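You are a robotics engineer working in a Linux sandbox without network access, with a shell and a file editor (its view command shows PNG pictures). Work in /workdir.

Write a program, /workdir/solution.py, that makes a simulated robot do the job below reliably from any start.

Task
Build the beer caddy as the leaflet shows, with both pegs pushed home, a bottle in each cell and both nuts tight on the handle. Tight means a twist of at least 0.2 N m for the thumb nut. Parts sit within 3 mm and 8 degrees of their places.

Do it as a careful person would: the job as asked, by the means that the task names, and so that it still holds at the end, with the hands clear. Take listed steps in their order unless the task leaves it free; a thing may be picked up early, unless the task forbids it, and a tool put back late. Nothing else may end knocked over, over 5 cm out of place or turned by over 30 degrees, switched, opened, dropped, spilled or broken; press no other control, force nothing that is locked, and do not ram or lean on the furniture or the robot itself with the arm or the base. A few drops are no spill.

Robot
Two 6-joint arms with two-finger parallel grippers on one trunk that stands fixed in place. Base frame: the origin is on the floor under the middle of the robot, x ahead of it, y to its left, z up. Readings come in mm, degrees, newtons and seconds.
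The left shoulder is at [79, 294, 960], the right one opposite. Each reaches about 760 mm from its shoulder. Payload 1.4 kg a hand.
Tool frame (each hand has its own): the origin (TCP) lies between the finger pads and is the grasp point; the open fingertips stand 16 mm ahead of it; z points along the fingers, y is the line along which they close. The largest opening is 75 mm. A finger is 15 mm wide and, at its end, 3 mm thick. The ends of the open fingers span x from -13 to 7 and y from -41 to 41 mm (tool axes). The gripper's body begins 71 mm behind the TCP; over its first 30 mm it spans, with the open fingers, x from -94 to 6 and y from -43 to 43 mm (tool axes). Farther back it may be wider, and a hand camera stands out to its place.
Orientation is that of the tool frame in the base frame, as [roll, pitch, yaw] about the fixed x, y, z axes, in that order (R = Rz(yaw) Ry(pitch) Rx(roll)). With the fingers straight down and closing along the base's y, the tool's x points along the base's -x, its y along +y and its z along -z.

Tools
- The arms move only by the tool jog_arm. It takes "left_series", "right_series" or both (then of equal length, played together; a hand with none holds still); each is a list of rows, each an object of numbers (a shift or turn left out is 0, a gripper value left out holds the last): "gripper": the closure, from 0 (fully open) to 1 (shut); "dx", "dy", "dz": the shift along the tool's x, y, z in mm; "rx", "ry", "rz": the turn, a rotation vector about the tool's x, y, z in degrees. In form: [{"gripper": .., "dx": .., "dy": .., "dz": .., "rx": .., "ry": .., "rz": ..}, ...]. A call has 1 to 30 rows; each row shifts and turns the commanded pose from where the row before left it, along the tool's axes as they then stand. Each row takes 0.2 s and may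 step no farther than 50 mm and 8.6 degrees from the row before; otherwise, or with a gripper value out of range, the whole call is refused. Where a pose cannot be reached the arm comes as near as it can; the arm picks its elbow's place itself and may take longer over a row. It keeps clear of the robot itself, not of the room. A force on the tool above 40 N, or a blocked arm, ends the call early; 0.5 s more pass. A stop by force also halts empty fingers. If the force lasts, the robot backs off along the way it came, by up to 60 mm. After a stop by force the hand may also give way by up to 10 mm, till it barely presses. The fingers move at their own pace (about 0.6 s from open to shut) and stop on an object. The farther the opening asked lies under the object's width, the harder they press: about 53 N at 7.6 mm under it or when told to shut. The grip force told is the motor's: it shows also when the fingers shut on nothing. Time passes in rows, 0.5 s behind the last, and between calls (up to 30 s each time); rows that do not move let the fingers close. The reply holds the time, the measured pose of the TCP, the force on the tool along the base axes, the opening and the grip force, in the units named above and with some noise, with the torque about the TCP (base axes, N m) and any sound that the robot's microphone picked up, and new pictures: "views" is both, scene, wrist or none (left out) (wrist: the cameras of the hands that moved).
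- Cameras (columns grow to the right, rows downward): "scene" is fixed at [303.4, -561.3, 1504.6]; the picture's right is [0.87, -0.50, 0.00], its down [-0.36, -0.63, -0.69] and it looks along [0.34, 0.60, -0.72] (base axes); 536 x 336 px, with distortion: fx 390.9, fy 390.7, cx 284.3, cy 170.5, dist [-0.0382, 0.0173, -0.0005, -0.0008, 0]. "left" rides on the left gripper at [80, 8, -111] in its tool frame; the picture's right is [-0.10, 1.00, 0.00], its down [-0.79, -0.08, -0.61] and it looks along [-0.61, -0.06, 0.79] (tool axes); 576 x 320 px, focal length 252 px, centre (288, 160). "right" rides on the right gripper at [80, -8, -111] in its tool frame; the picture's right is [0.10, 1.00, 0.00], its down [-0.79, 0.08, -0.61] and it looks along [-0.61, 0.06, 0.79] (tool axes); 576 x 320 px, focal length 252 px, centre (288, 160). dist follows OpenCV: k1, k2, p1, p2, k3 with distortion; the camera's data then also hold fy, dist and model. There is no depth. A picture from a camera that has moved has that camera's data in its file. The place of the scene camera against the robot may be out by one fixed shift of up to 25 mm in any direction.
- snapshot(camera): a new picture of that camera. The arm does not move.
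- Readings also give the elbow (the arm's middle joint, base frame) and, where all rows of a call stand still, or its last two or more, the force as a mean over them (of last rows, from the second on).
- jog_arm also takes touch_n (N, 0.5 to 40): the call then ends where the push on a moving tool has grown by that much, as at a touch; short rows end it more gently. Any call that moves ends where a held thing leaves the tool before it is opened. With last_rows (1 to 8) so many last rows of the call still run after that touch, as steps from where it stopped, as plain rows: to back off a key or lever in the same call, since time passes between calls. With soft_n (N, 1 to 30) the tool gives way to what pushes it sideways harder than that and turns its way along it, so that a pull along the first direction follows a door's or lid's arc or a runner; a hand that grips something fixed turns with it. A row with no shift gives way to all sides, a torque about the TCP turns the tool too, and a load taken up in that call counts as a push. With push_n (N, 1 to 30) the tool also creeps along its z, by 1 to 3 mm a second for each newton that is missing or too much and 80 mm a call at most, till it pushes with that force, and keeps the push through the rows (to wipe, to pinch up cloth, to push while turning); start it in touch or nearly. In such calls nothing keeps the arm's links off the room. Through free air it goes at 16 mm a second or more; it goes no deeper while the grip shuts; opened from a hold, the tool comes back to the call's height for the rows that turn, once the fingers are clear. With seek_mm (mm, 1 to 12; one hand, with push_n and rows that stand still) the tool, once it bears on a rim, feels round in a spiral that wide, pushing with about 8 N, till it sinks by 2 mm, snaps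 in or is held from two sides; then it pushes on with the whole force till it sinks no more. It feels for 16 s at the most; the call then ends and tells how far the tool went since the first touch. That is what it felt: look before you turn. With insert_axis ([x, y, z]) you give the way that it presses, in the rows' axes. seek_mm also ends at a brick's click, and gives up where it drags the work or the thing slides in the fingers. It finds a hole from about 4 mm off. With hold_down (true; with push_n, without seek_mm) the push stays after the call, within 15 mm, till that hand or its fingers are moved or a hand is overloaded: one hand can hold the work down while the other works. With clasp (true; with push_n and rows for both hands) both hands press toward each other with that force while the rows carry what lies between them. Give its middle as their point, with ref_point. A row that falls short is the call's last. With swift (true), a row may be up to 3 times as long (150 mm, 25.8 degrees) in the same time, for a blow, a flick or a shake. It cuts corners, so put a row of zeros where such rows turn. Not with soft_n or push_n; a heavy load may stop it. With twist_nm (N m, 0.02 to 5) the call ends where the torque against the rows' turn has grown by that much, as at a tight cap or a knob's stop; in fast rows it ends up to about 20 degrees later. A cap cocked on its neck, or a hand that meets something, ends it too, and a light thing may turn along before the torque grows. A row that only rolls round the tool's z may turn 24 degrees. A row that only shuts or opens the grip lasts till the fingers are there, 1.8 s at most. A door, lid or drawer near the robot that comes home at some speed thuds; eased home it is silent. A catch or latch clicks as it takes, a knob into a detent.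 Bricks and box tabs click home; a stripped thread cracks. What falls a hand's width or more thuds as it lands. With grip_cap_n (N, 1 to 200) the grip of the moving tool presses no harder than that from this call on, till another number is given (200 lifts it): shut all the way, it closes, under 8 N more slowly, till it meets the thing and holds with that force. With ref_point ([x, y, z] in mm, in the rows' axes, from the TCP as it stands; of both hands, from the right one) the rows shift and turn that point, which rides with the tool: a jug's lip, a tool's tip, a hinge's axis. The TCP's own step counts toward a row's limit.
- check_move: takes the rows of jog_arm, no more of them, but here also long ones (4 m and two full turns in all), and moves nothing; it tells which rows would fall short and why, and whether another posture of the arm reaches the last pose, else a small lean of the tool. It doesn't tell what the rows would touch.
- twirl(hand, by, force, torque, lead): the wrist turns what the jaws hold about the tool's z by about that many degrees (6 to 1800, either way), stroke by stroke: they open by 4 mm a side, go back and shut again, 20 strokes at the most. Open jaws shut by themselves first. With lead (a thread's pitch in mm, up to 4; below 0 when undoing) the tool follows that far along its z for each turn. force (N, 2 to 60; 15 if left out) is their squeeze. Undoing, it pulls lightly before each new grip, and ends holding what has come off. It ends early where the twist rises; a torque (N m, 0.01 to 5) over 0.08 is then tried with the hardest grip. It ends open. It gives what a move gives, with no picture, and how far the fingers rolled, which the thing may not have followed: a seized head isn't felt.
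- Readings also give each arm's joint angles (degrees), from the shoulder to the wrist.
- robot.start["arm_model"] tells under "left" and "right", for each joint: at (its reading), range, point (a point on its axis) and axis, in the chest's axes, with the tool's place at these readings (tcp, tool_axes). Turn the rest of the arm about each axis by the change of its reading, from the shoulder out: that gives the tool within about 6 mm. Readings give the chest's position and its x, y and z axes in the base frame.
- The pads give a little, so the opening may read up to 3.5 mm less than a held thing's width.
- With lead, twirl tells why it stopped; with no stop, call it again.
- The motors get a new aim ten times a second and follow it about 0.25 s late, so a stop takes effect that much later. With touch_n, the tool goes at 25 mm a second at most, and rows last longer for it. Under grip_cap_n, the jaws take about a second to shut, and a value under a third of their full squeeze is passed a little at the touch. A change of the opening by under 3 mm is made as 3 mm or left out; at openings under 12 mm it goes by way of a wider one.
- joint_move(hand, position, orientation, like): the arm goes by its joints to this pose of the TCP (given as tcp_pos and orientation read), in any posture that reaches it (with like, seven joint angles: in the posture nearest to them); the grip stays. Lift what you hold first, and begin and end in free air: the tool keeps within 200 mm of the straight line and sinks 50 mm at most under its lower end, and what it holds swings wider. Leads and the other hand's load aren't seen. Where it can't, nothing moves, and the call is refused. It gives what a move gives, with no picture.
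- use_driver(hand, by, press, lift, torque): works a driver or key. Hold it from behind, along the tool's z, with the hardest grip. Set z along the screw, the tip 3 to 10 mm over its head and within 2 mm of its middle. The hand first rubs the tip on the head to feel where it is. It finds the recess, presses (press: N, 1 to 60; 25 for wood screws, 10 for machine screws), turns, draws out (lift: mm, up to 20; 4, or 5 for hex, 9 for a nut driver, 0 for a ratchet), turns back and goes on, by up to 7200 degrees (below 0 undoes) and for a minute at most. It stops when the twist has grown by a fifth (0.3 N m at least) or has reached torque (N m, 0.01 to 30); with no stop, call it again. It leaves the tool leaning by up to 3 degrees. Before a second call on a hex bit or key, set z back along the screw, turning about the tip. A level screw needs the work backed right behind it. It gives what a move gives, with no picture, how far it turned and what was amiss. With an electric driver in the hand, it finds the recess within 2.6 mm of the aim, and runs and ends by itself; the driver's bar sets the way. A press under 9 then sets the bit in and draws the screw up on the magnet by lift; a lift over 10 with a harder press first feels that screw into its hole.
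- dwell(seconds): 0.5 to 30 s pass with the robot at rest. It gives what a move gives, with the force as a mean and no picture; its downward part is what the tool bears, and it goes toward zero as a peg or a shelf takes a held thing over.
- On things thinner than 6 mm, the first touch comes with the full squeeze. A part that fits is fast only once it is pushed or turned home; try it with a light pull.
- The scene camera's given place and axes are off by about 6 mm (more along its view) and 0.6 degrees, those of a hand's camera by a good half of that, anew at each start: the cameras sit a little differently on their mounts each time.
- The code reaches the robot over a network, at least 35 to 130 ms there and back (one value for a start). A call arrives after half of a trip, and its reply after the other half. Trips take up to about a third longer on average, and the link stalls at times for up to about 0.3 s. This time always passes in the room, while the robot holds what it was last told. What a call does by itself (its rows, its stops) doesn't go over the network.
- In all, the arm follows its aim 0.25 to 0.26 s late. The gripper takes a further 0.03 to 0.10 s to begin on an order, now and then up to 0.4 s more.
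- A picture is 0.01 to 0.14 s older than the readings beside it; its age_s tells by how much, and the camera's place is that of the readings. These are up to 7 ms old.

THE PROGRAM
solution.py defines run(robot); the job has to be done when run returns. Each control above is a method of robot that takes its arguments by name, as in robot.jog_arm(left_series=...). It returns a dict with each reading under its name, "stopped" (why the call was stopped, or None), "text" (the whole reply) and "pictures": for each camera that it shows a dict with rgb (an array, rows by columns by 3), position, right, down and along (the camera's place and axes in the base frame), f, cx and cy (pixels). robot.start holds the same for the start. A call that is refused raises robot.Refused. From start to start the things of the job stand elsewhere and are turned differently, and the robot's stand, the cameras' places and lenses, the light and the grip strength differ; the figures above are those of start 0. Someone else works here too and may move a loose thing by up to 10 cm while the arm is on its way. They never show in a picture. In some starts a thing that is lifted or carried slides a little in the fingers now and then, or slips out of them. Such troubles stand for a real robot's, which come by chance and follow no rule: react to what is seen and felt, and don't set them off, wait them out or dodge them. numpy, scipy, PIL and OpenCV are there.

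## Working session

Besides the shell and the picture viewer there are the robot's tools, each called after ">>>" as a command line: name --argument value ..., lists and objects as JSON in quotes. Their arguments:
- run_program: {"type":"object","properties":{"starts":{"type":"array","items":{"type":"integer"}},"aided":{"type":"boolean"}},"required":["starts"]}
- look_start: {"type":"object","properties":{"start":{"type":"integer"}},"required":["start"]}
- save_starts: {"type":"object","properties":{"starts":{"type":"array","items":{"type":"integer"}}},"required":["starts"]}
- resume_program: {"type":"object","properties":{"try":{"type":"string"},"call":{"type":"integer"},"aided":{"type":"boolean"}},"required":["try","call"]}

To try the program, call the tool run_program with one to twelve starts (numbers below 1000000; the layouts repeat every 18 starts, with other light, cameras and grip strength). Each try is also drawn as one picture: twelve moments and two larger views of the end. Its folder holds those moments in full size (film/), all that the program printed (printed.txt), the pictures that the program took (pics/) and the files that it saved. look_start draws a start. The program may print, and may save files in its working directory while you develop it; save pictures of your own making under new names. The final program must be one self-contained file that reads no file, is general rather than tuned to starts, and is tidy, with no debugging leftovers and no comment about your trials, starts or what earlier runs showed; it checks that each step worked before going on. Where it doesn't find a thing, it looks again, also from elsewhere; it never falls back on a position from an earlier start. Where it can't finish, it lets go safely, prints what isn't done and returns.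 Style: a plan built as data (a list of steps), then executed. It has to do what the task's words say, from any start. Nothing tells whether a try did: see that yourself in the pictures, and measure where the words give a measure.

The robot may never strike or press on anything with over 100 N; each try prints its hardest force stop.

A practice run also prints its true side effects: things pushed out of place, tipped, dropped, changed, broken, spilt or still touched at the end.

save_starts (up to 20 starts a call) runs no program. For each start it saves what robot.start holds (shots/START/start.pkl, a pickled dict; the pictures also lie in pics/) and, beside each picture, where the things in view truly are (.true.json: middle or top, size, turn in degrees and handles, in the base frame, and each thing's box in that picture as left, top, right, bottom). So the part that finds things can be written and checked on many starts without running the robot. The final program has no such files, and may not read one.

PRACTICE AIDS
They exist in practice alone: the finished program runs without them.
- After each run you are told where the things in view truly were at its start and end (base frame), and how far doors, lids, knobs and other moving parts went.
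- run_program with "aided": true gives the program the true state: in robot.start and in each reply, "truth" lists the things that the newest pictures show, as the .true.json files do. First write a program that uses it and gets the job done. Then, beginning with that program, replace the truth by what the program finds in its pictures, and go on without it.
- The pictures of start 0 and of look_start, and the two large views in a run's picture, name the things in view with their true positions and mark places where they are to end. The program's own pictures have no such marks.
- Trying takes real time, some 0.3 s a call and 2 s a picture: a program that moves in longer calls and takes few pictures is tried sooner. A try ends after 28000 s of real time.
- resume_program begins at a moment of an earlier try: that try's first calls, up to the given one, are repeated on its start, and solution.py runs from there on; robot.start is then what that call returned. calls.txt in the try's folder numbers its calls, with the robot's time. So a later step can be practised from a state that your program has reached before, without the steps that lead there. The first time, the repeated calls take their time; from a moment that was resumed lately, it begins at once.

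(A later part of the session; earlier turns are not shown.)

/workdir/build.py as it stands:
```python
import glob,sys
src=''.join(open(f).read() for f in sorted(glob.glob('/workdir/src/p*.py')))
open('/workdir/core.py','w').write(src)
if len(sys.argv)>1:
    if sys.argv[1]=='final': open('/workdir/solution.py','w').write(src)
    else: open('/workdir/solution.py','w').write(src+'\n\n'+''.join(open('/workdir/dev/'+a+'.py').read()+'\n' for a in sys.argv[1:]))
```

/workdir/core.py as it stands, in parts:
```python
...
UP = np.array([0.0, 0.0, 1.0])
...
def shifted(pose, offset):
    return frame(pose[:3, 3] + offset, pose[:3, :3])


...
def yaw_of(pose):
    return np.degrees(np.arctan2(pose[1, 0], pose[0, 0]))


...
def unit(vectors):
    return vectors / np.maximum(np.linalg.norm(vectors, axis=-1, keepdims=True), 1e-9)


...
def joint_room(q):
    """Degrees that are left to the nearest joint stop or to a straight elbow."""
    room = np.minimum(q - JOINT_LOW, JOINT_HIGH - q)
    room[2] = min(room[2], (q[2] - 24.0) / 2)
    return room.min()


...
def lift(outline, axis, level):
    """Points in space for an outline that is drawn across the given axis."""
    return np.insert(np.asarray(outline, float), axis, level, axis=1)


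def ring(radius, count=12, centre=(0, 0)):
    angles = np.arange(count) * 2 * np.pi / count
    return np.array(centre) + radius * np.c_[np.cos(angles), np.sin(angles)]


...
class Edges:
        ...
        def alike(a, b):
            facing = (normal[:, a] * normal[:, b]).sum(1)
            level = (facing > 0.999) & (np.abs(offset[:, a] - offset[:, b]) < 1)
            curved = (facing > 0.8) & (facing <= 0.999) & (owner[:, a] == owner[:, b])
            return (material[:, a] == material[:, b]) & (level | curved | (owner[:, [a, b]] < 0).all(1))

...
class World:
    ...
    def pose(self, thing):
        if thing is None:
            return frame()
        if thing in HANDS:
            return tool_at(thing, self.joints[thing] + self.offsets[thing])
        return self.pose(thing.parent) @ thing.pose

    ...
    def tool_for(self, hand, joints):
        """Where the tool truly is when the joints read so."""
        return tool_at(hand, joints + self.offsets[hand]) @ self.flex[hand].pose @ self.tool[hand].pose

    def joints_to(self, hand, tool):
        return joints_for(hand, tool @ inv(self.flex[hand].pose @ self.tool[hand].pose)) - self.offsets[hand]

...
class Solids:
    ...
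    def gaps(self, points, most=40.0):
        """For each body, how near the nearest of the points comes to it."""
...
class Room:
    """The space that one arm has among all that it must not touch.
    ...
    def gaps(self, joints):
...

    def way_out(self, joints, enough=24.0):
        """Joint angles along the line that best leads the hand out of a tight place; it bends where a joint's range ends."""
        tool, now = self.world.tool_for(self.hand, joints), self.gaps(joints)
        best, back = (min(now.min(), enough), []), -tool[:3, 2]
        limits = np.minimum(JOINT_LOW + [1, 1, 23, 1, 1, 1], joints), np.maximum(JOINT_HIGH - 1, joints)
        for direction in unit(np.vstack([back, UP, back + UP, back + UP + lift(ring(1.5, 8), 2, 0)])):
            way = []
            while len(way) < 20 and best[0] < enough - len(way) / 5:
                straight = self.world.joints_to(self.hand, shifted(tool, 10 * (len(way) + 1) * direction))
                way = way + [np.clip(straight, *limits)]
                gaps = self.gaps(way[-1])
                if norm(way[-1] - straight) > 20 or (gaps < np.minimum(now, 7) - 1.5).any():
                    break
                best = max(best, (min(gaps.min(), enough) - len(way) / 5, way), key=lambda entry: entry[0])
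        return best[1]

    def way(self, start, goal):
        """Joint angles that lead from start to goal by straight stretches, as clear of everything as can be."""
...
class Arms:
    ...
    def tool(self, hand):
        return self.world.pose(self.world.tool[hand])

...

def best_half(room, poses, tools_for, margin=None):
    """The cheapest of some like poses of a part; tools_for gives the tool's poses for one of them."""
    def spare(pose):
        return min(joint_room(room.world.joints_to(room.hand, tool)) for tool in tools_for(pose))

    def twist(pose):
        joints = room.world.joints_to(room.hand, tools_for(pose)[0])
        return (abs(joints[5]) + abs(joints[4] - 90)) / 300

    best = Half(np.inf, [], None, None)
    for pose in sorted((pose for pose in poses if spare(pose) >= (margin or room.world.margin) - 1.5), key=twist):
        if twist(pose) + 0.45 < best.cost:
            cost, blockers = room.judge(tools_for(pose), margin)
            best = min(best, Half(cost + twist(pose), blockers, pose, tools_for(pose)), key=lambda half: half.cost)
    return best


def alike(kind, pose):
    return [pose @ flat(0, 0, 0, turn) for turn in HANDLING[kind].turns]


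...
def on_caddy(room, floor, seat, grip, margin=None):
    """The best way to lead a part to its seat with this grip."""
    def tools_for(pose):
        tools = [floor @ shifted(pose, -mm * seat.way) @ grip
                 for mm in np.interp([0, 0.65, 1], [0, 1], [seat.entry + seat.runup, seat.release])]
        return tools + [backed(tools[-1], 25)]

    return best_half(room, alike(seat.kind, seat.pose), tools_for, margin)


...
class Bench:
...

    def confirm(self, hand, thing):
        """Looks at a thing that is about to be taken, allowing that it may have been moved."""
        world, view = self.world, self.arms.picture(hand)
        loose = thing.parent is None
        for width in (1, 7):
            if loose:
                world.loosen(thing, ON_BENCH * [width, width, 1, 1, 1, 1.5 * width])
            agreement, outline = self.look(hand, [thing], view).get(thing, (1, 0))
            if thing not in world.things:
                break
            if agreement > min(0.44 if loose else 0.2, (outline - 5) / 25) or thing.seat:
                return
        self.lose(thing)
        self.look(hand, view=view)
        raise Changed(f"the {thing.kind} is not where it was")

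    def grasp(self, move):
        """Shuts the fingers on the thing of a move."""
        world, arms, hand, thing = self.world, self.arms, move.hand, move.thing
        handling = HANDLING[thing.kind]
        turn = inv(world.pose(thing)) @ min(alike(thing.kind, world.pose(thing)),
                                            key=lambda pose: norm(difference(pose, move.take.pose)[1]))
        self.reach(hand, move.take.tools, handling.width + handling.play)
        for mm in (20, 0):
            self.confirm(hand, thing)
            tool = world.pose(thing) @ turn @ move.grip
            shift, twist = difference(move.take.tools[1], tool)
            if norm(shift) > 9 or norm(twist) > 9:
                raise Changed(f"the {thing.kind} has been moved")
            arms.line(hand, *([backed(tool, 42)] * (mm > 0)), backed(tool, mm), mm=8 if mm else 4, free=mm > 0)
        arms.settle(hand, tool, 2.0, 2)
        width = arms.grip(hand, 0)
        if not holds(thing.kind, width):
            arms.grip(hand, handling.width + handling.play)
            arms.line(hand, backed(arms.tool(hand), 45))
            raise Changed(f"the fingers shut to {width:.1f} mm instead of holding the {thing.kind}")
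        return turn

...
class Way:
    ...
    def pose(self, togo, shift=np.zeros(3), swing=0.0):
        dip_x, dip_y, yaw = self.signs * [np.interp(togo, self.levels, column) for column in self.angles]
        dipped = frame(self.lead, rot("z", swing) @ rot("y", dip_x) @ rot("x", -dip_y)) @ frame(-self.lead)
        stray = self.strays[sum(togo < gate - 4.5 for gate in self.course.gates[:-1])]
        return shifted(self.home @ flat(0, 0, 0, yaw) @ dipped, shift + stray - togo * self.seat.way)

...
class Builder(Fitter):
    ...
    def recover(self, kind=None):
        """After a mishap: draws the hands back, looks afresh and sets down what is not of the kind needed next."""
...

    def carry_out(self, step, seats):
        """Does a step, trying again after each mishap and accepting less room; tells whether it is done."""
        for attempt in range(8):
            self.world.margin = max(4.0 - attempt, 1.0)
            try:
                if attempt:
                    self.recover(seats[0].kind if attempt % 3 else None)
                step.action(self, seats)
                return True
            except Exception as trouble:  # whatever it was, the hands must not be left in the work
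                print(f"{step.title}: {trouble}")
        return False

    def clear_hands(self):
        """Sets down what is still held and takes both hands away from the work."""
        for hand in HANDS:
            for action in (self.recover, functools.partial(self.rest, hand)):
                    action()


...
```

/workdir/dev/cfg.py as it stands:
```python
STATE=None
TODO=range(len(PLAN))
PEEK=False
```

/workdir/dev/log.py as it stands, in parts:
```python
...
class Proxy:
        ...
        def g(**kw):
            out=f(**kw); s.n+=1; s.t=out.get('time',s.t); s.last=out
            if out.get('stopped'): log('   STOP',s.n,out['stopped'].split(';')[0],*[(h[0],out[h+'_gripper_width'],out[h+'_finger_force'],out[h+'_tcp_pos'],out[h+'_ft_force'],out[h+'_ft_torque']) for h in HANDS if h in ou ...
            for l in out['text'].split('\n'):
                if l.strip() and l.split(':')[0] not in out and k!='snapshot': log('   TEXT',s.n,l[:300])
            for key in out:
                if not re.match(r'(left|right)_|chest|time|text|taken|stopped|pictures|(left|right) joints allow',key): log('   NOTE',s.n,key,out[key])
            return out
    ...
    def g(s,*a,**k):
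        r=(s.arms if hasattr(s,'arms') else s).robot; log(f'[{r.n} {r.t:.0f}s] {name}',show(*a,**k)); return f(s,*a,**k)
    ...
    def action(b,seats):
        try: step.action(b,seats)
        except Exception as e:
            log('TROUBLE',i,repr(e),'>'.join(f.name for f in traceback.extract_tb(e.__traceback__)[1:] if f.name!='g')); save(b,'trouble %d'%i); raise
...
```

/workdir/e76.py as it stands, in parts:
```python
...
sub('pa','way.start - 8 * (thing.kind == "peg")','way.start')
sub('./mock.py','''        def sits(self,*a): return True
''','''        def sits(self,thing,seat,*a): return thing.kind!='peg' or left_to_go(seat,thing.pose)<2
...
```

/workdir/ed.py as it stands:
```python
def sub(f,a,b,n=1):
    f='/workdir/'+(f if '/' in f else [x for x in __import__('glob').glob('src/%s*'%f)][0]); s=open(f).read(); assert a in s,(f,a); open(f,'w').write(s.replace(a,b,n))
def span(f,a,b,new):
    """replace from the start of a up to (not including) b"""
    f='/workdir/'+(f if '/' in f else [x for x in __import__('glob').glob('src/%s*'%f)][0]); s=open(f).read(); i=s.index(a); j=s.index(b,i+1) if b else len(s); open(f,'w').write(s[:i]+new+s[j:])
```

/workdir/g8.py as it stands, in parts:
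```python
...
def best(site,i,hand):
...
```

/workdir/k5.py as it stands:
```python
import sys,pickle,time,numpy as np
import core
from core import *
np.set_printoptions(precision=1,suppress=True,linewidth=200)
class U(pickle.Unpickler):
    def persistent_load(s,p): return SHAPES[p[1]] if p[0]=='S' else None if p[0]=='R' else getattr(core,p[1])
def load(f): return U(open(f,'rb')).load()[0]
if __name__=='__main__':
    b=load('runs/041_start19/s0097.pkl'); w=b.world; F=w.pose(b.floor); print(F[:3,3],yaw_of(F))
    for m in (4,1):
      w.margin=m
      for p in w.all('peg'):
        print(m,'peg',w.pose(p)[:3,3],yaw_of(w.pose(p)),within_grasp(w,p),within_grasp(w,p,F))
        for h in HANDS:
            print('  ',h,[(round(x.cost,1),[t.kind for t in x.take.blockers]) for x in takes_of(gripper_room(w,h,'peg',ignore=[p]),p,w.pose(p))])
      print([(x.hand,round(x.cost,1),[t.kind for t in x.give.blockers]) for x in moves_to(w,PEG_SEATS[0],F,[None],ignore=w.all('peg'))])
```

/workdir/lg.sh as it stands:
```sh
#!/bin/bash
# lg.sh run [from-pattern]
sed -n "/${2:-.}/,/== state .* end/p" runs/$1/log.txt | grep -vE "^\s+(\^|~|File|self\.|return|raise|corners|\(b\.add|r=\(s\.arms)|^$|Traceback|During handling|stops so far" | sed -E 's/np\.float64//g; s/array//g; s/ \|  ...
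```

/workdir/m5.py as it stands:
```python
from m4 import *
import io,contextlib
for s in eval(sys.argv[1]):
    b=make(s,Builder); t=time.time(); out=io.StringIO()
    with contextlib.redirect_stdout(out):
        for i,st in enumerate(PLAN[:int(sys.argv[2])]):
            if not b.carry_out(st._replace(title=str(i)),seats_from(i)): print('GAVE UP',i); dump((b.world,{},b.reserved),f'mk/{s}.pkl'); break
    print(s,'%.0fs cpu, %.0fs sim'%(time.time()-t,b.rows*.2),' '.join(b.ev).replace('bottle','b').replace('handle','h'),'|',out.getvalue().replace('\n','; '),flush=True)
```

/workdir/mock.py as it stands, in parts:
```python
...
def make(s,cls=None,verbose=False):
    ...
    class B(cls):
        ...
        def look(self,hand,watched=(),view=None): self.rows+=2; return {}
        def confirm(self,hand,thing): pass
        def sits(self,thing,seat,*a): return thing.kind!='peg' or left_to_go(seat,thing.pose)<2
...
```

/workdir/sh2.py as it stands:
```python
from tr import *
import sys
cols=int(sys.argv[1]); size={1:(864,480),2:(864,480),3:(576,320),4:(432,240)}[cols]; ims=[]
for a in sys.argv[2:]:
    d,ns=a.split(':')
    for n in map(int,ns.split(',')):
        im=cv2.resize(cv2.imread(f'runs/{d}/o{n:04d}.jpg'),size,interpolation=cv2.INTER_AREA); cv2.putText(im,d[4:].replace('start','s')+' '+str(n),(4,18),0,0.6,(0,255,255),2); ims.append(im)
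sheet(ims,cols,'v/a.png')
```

```bash
cd /workdir && cat > k6.py <<'EOF'
from k5 import *
b=load(sys.argv[1]); w=b.world; h=sys.argv[2]
r=Room(w,h); names=[t.kind for t in r.things]+['arm']*7+['border','bench']+['unseen']*(r.solids.size>len(r.bodies))+['trunk']
def show(j): return [(n,round(float(x),1)) for n,x in zip(names,r.gaps(j)) if x<25]
print(w.joints[h],w.pose(w.tool[h])[:3,3],show(w.joints[h]),joint_room(w.joints[h]))
out=r.way_out(w.joints[h],18); print(len(out),out and (out[-1],show(out[-1])))
for t in w.things:
    if t.parent is None: print(t.kind,w.pose(t)[:3,3],round(yaw_of(w.pose(t))),t.found_from is None)
EOF
python k6.py runs/042_start19/s0827.pkl right;  python k6.py runs/042_start19/s0450.pkl right | head -2; python sh2.py 3 042_start19:413,469,803,213,212,825
```

```text
[ 10.5  73.8  38.8  57.5  61.4 109.5] [593.7 -98.7 797.2] [('end board', 0.6), ('floor', 9.1), ('bottle', 21.8), ('notched divider', 23.0)] 7.3860928942221165
0 []
slat rack [467.5 309.3 740.3] -1 True
floor [527.   11.6 740. ] 88 True
bottle [672.5 216.3 740.1] -7 True
bottle [743.3  -4.4 740. ] 41 True
handle [495.8 436.7 740.1] 8 True
nut [449.7 193.2 740. ] -1 True
nut [369.5  54.  740. ] 0 True
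bottle [ 722.8 -225.6  739.8] 21 True
divider stand [ 457.1 -216.5  740. ] -1 True
bottle [643.5 434.2 739.9] 0 True
[ 43.   52.9  84.9  41.3 126.6 -82.2] [ 473.7 -116.3  791.7] [('end board', 18.9)] 30.441791620215533
0 [][ WARN:0@0.244] global loadsave.cpp:275 findDecoder imread_('runs/042_start19/o0212.jpg'): can't open/read file: check file path/integrity
Traceback (most recent call last):
  File "/workdir/sh2.py", line 7, in <module>
    im=cv2.resize(cv2.imread(f'runs/{d}/o{n:04d}.jpg'),size,interpolation=cv2.INTER_AREA); cv2.putText(im,d[4:].replace('start','s')+' '+str(n),(4,18),0,0.6,(0,255,255),2); ims.append(im)
cv2.error: OpenCV(4.12.0) /io/opencv/modules/imgproc/src/resize.cpp:4208: error: (-215:Assertion failed) !ssize.empty() in function 'resize'
```

```bash
cd /workdir && cat >> k6.py <<'EOF'
j=w.joints[h]; tool=w.tool_for(h,j); back=-tool[:3,2]; print(back)
for d in unit(np.vstack([back, UP, back + UP, back + UP + lift(ring(1.5, 8), 2, 0),lift(ring(1.5, 8), 2, 0.3)])):
    out=[]
    for k in range(1,9):
        q=w.joints_to(h,shifted(tool,10*k*d)); g=r.gaps(q); out.append('%.0f%s%s'%(g.min(),names[g.argmin()][:2],'' if joint_room(q)>0 else 'J'))
    print(d,*out)
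EOF
python k6.py runs/042_start19/s0827.pkl right | tail -20;  W=170 ./lg.sh 042_start19 "\[439 814s\] grasp" | head -16; ls runs/042_start19/o0{21,41,46,80}*.jpg | sed 's/.*o0//' | tr '\n' ' '
```

```text
[-0.  -0.5  0.9]
[-0.  -0.5  0.9] -3en -3en -3en -2en 3en 8en 13en 18en
[0. 0. 1.] 1en 1en 1en 1en 1en 1en 1en 10enJ
[-0.  -0.3  1. ] -1en -3en -2en -3en -2en -3en -1en 7en
[ 0.6 -0.2  0.8] -0en 3enJ 2enJ 2enJ 1enJ 1enJ -0enJ 1enJ
[0.5 0.3 0.8] -2en -0enJ -0enJ -1enJ -3enJ -1enJ -0enJ -2enJ
[-0.   0.5  0.9] -3en -3en 1en -3en -3en -2en -2en -0enJ
[-0.5  0.3  0.8] -1en -3en -1en -3en -2en -1en -2en -3en
[-0.6 -0.2  0.8] -1en -3en -2en -3en -2en -3en -2en -3en
[-0.4 -0.6  0.7] -3en -1en -3en 2en 8en 14en 20en 26en
[-0.  -0.7  0.7] -1en -3en -0en 7en 14en 12bo 11bo 7bo
[ 0.4 -0.6  0.7] -3en -1en 3enJ 5enJ 8enJ 14enJ 13boJ 13boJ
[1.  0.  0.2] 0en 3enJ 3enJ 3enJ 3enJ 3enJ 3enJ 3enJ
[0.7 0.7 0.2] -1en 1enJ -3enJ -2enJ -1enJ -3enJ -3enJ -3enJ
[0.  1.  0.2] -3en -3en -3en -3en -3en -5en -6enJ -5enJ
[-0.7  0.7  0.2] -2en -0en -3en -3en -3en -3en -3en -6en
[-1.   0.   0.2] -1en -1en -0en -0en -1en -1en -2en -2en
[-0.7 -0.7  0.2] -1en -3en -1en 7en 4no 4no 3no 1no
[-0.  -1.   0.2] -3en -3en 7en 10bo 7bo 1bo -0bo -1bo
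[ 0.7 -0.7  0.2] -2en 5enJ 5enJ 7enJ 10boJ 12boJ 6boJ -1boJ
[439 814s] grasp ('right', 'peg', ([ 494., -139., 749.]), (3.4))
[439 814s] rest left
 look 441 left 0.3s | missing peg
 look 444 right 0.2s peg:0.73/49
 look 446 right 0.1s peg:0.69/48 peg:0.54/40
 look 450 right 0.1s peg:0.83/57 peg:0.52/36
[450 839s] fit ('right', 'peg')
[450 839s] rest left
TROUBLE 3 NoWay('the right arm has no free way') add>bring>fit>reach>travel>way
== state 450 t=838.9 trouble 3
recover peg
 look 451 left 0.1s 
 look 453 right 0.1s peg:0.87/57 peg:0.52/34
[453 846s] fit ('right', 'peg')
TROUBLE 3 NoWay("the right hand can't bring the peg to its place as it holds it") add>bring>fit>best_way
== state 453 t=846.4 trouble 3
210.jpg 213.jpg 214.jpg 216.jpg 217.jpg 218.jpg 411.jpg 413.jpg 414.jpg 416.jpg 417.jpg 418.jpg 463.jpg 464.jpg 465.jpg 467.jpg 469.jpg 801.jpg 803.jpg 804.jpg 806.jpg 807.jpg 808.jpg 
```

```bash
cd /workdir && W=130 ./lg.sh 041_start20 "\[208 364s\] set_down" | head -14; ls runs/041_start20/o02[12]*.jpg | sed 's/.*o0//' | tr '\n' ' '; python sh2.py 3 042_start19:213,413,469 041_start20:216,222,233
```

```text
[208 364s] set_down (([ 434., -218., 748.]), -53)
 look 210 right 0.2s end bo:0.56/24 peg:0.77/54 nut:0.40/16
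 look 216 right 0.1s peg:0.53/16 peg:0.61/49 nut:0.38/14
[216 376s] grasp ('left', 'peg', ([ 436., -217., 748.]), (2.1))
[216 376s] rest right
 look 218 right 0.1s nut:0.48/9
 look 220 left 0.1s peg:0.72/26 bottle:0.55/5
 look 222 left 0.1s floor:0.53/7 peg:0.42/27 bottle:0.57/6
 look 222 left 0.1s peg:0.42/27 bottle:0.57/6
 look 222 left 0.3s bottle:0.58/6 | missing peg
TROUBLE 4 Changed('the peg is not where it was') add>bring>take>grasp>confirm
== state 222 t=385.8 trouble 4
recover peg
 look 223 left 0.2s floor:0.59/7 bottle:0.59/6 | missing peg
210.jpg 216.jpg 218.jpg 220.jpg 222.jpg 223.jpg 224.jpg 225.jpg 226.jpg 229.jpg 
```

View /workdir/v/a.png

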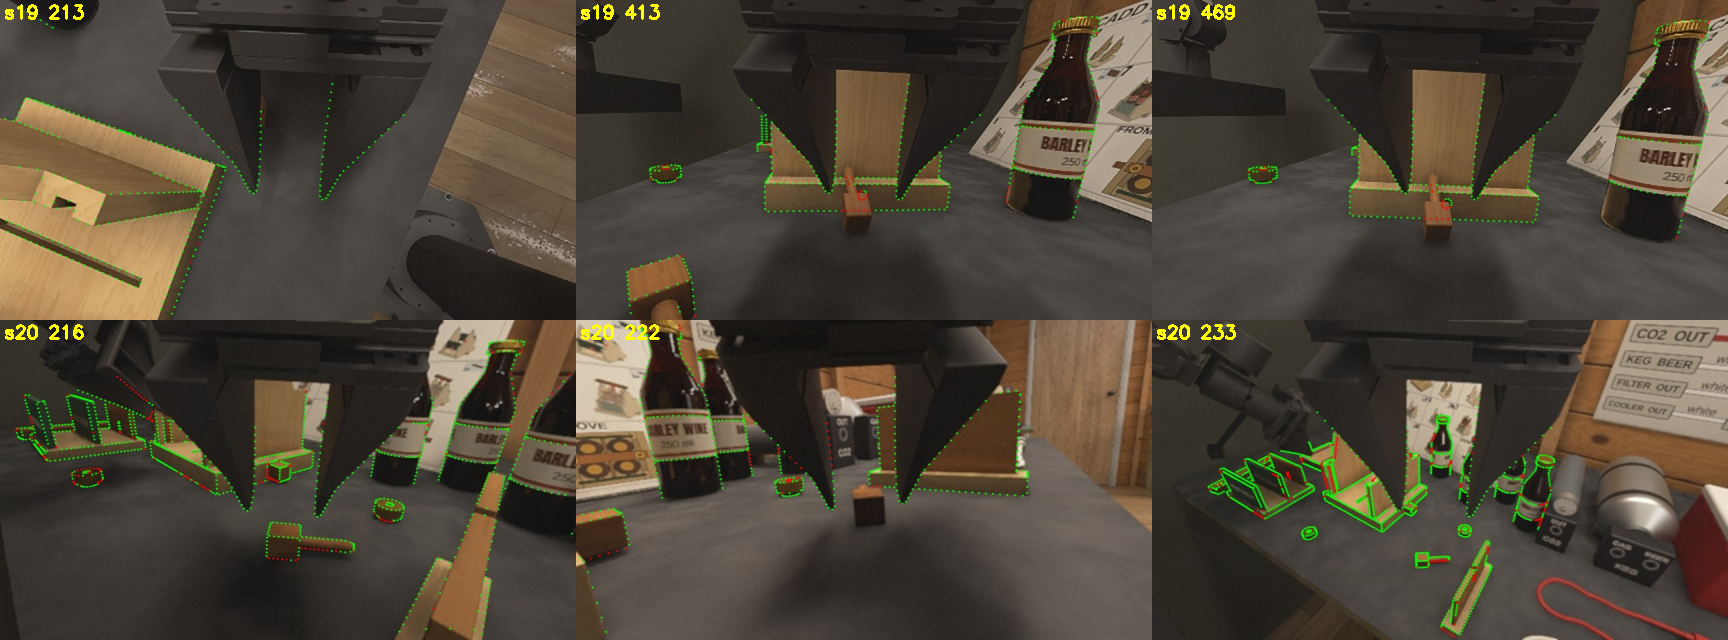

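```bash
cd /workdir && cat > e80.py <<'EOF'
from ed import *
sub('p8','''def best_half(room, poses, tools_for, margin=None):
    """The cheapest of some like poses of a part; tools_for gives the tool's poses for one of them."""
    def spare(pose):
        return min(joint_room(room.world.joints_to(room.hand, tool)) for tool in tools_for(pose))

    def twist(pose):
        joints = room.world.joints_to(room.hand, tools_for(pose)[0])
        return (abs(joints[5]) + abs(joints[4] - 90)) / 300
''','''def best_half(room, poses, tools_for, margin=None, bend=0.0):
    """The cheapest of some like poses of a part; tools_for gives the tool's poses for one of them.

    An arm that is nearly stretched follows badly, so fine work asks for at least this bend of the elbow."""
    def spare(pose):
        angles = [room.world.joints_to(room.hand, tool) for tool in tools_for(pose)]
        return min(min(joint_room(joints), (joints[2] - bend) / 3) for joints in angles)

    def twist(pose):
        joints = room.world.joints_to(room.hand, tools_for(pose)[0])
        return (abs(joints[5]) + abs(joints[4] - 90)) / 300 + max(bend + 20 - joints[2], 0) / 15
''')
sub('p8','return best_half(room, alike(seat.kind, seat.pose), tools_for, margin)','return best_half(room, alike(seat.kind, seat.pose), tools_for, margin, 38.0)')
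sub('p6','''    def way_out(self, joints, enough=24.0):
        """Joint angles along the line that best leads the hand out of a tight place; it bends where a joint's range ends."""''',
'''    def way_out(self, joints, enough=24.0, slack=1.5):
        """Joint angles along the line that best leads the hand out of a tight place.

        It bends where a joint's range ends; it may come nearer to a thing by the slack (mm) only."""''')
sub('p6','(gaps < np.minimum(now, 7) - 1.5).any()','(gaps < np.minimum(now, 7) - slack).any()')
sub('p6','''        return best[1]

    def way(self''','''        return self.way_out(joints, enough, 5.0) if best[0] < 8 and slack < 5 else best[1]

    def way(self''')
sub('p9','def confirm(self, hand, thing):','def confirm(self, hand, thing, least=0.44):')
sub('p9','min(0.44 if loose else 0.2,','min(least if loose else 0.2,')
sub('p9','''        for mm in (20, 0):
            self.confirm(hand, thing)
''','''        for mm, least in ((20, 0.44), (0, 0.34)):  # close by, the thing lies in the hand's shadow
            self.confirm(hand, thing, least)
''')
span('pb','    def carry_out(','    def clear_hands','''    def carry_out(self, step, seats):
        """Does a step, trying again after each mishap and accepting less and less room; tells whether it is done."""
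        self.world.margin = 4.0
        for attempt in range(12):
            try:
                if attempt:
                    self.recover(seats[0].kind if attempt % 3 else None)
                step.action(self, seats)
                return True
            except Exception as trouble:  # whatever it was, the hands must not be left in the work
                print(f"{step.title}: {trouble}")
                self.world.margin = max(self.world.margin - (1.0 if isinstance(trouble, NoWay) else 0.3), 1.0)
        return False

''')
sub('./mock.py','def confirm(self,hand,thing)','def confirm(self,hand,thing,*a)')
EOF
python e80.py && python build.py && (OMP_NUM_THREADS=1 timeout 570 python m5.py "[1,9,12]" 30 > /tmp/m_a.txt 2>&1 & OMP_NUM_THREADS=1 timeout 570 python m5.py "[6,0,2,11]" 30 > /tmp/m_b.txt 2>&1; wait; cat /tmp/m_a.txt /tmp/m_b.txt | cut -c1-700)
```

```text
1 125s cpu, 1086s sim l:h l:floor @589,75,83 l:end l:end l:b r:b r:peg l:end @565,14,94 l:peg l:peg l:nut l:nut r:end @438,74,143 l:slat l:slat r:notched l:forked r:end @435,71,111 r:peg l:peg l:b l:b l:b r:b r:b l:h l:nut l:nut | 
9 141s cpu, 1172s sim l:b l:peg r:h r:floor @564,53,89 l:end l:end l:b r:peg r:b r:peg l:peg l:peg l:nut r:end @435,51,133 l:slat l:slat r:notched l:forked r:end @435,28,111 r:peg l:peg l:b r:b r:b r:b r:h r:h l:h r:nut l:nut | 
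12 100s cpu, 1091s sim l:peg l:b l:nut l:floor @490,131,93 l:end l:end l:peg r:b r:b r:peg l:peg l:peg l:end @404,70,118 l:slat l:slat l:b r:notched l:forked r:peg l:peg l:b l:b l:b r:b l:h l:nut r:nut | 
6 111s cpu, 1037s sim l:h r:floor @548,8,89 l:end l:end r:b r:peg r:end @568,-68,95 r:peg l:peg r:nut r:end @435,8,142 l:slat l:slat r:notched l:forked r:end @437,2,112 r:peg l:peg l:b r:b r:b r:b l:h r:nut r:nut | 
0 80s cpu, 984s sim l:h l:floor @531,84,88 l:end l:end r:peg r:b r:peg r:peg l:peg l:end @397,38,118 l:slat l:slat r:notched l:forked r:peg l:peg l:b r:b r:b r:b l:h r:nut r:nut | 
2 95s cpu, 1022s sim l:h r:floor @531,-7,84 l:end l:end r:b r:b r:peg r:peg l:peg r:nut l:end @385,8,117 l:slat l:slat r:notched l:forked r:peg l:peg l:b r:b r:b r:b l:h r:nut r:nut | 
11 88s cpu, 1002s sim l:nut r:floor @535,17,87 l:end l:end r:peg r:b r:peg l:b l:h l:peg l:end @386,25,115 l:slat l:slat r:notched l:forked l:b r:peg l:peg l:b r:b r:b r:b l:h r:nut l:nut | 
```

```bash
cd /workdir && cat res.sh && cat build.py && wc -l src/*.py && ls runs | tail -8
```

```text
#!/bin/bash
# res.sh state.pkl|- "[todo]" [peek] [driver]
S="\"/workdir/$1\""; [ "$1" = - ] && S=None
printf 'STATE=%s\nTODO=%s\nPEEK=%s\n' "$S" "$2" "${3:-False}" > dev/cfg.py; python build.py log cfg ${4:-e2}
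import glob,sys
src=''.join(open(f).read() for f in sorted(glob.glob('/workdir/src/p*.py')))
open('/workdir/core.py','w').write(src)
if len(sys.argv)>1:
    if sys.argv[1]=='final': open('/workdir/solution.py','w').write(src)
    else: open('/workdir/solution.py','w').write(src+'\n\n'+''.join(open('/workdir/dev/'+a+'.py').read()+'\n' for a in sys.argv[1:]))
   198 src/p1_geometry.py
   207 src/p2_shapes.py
   211 src/p3_sight.py
   237 src/p4_world.py
   256 src/p5_finding.py
   296 src/p6_planning.py
   175 src/p7_motion.py
   358 src/p8_handling.py
   305 src/p9_bench.py
   330 src/pa_fitting.py
   102 src/pb_finishing.py
    35 src/pc_plan.py
  2710 total
041_start20
041_start31
042_start19
042_start40
042_start41
042_start42
042_start43
042_start44
```

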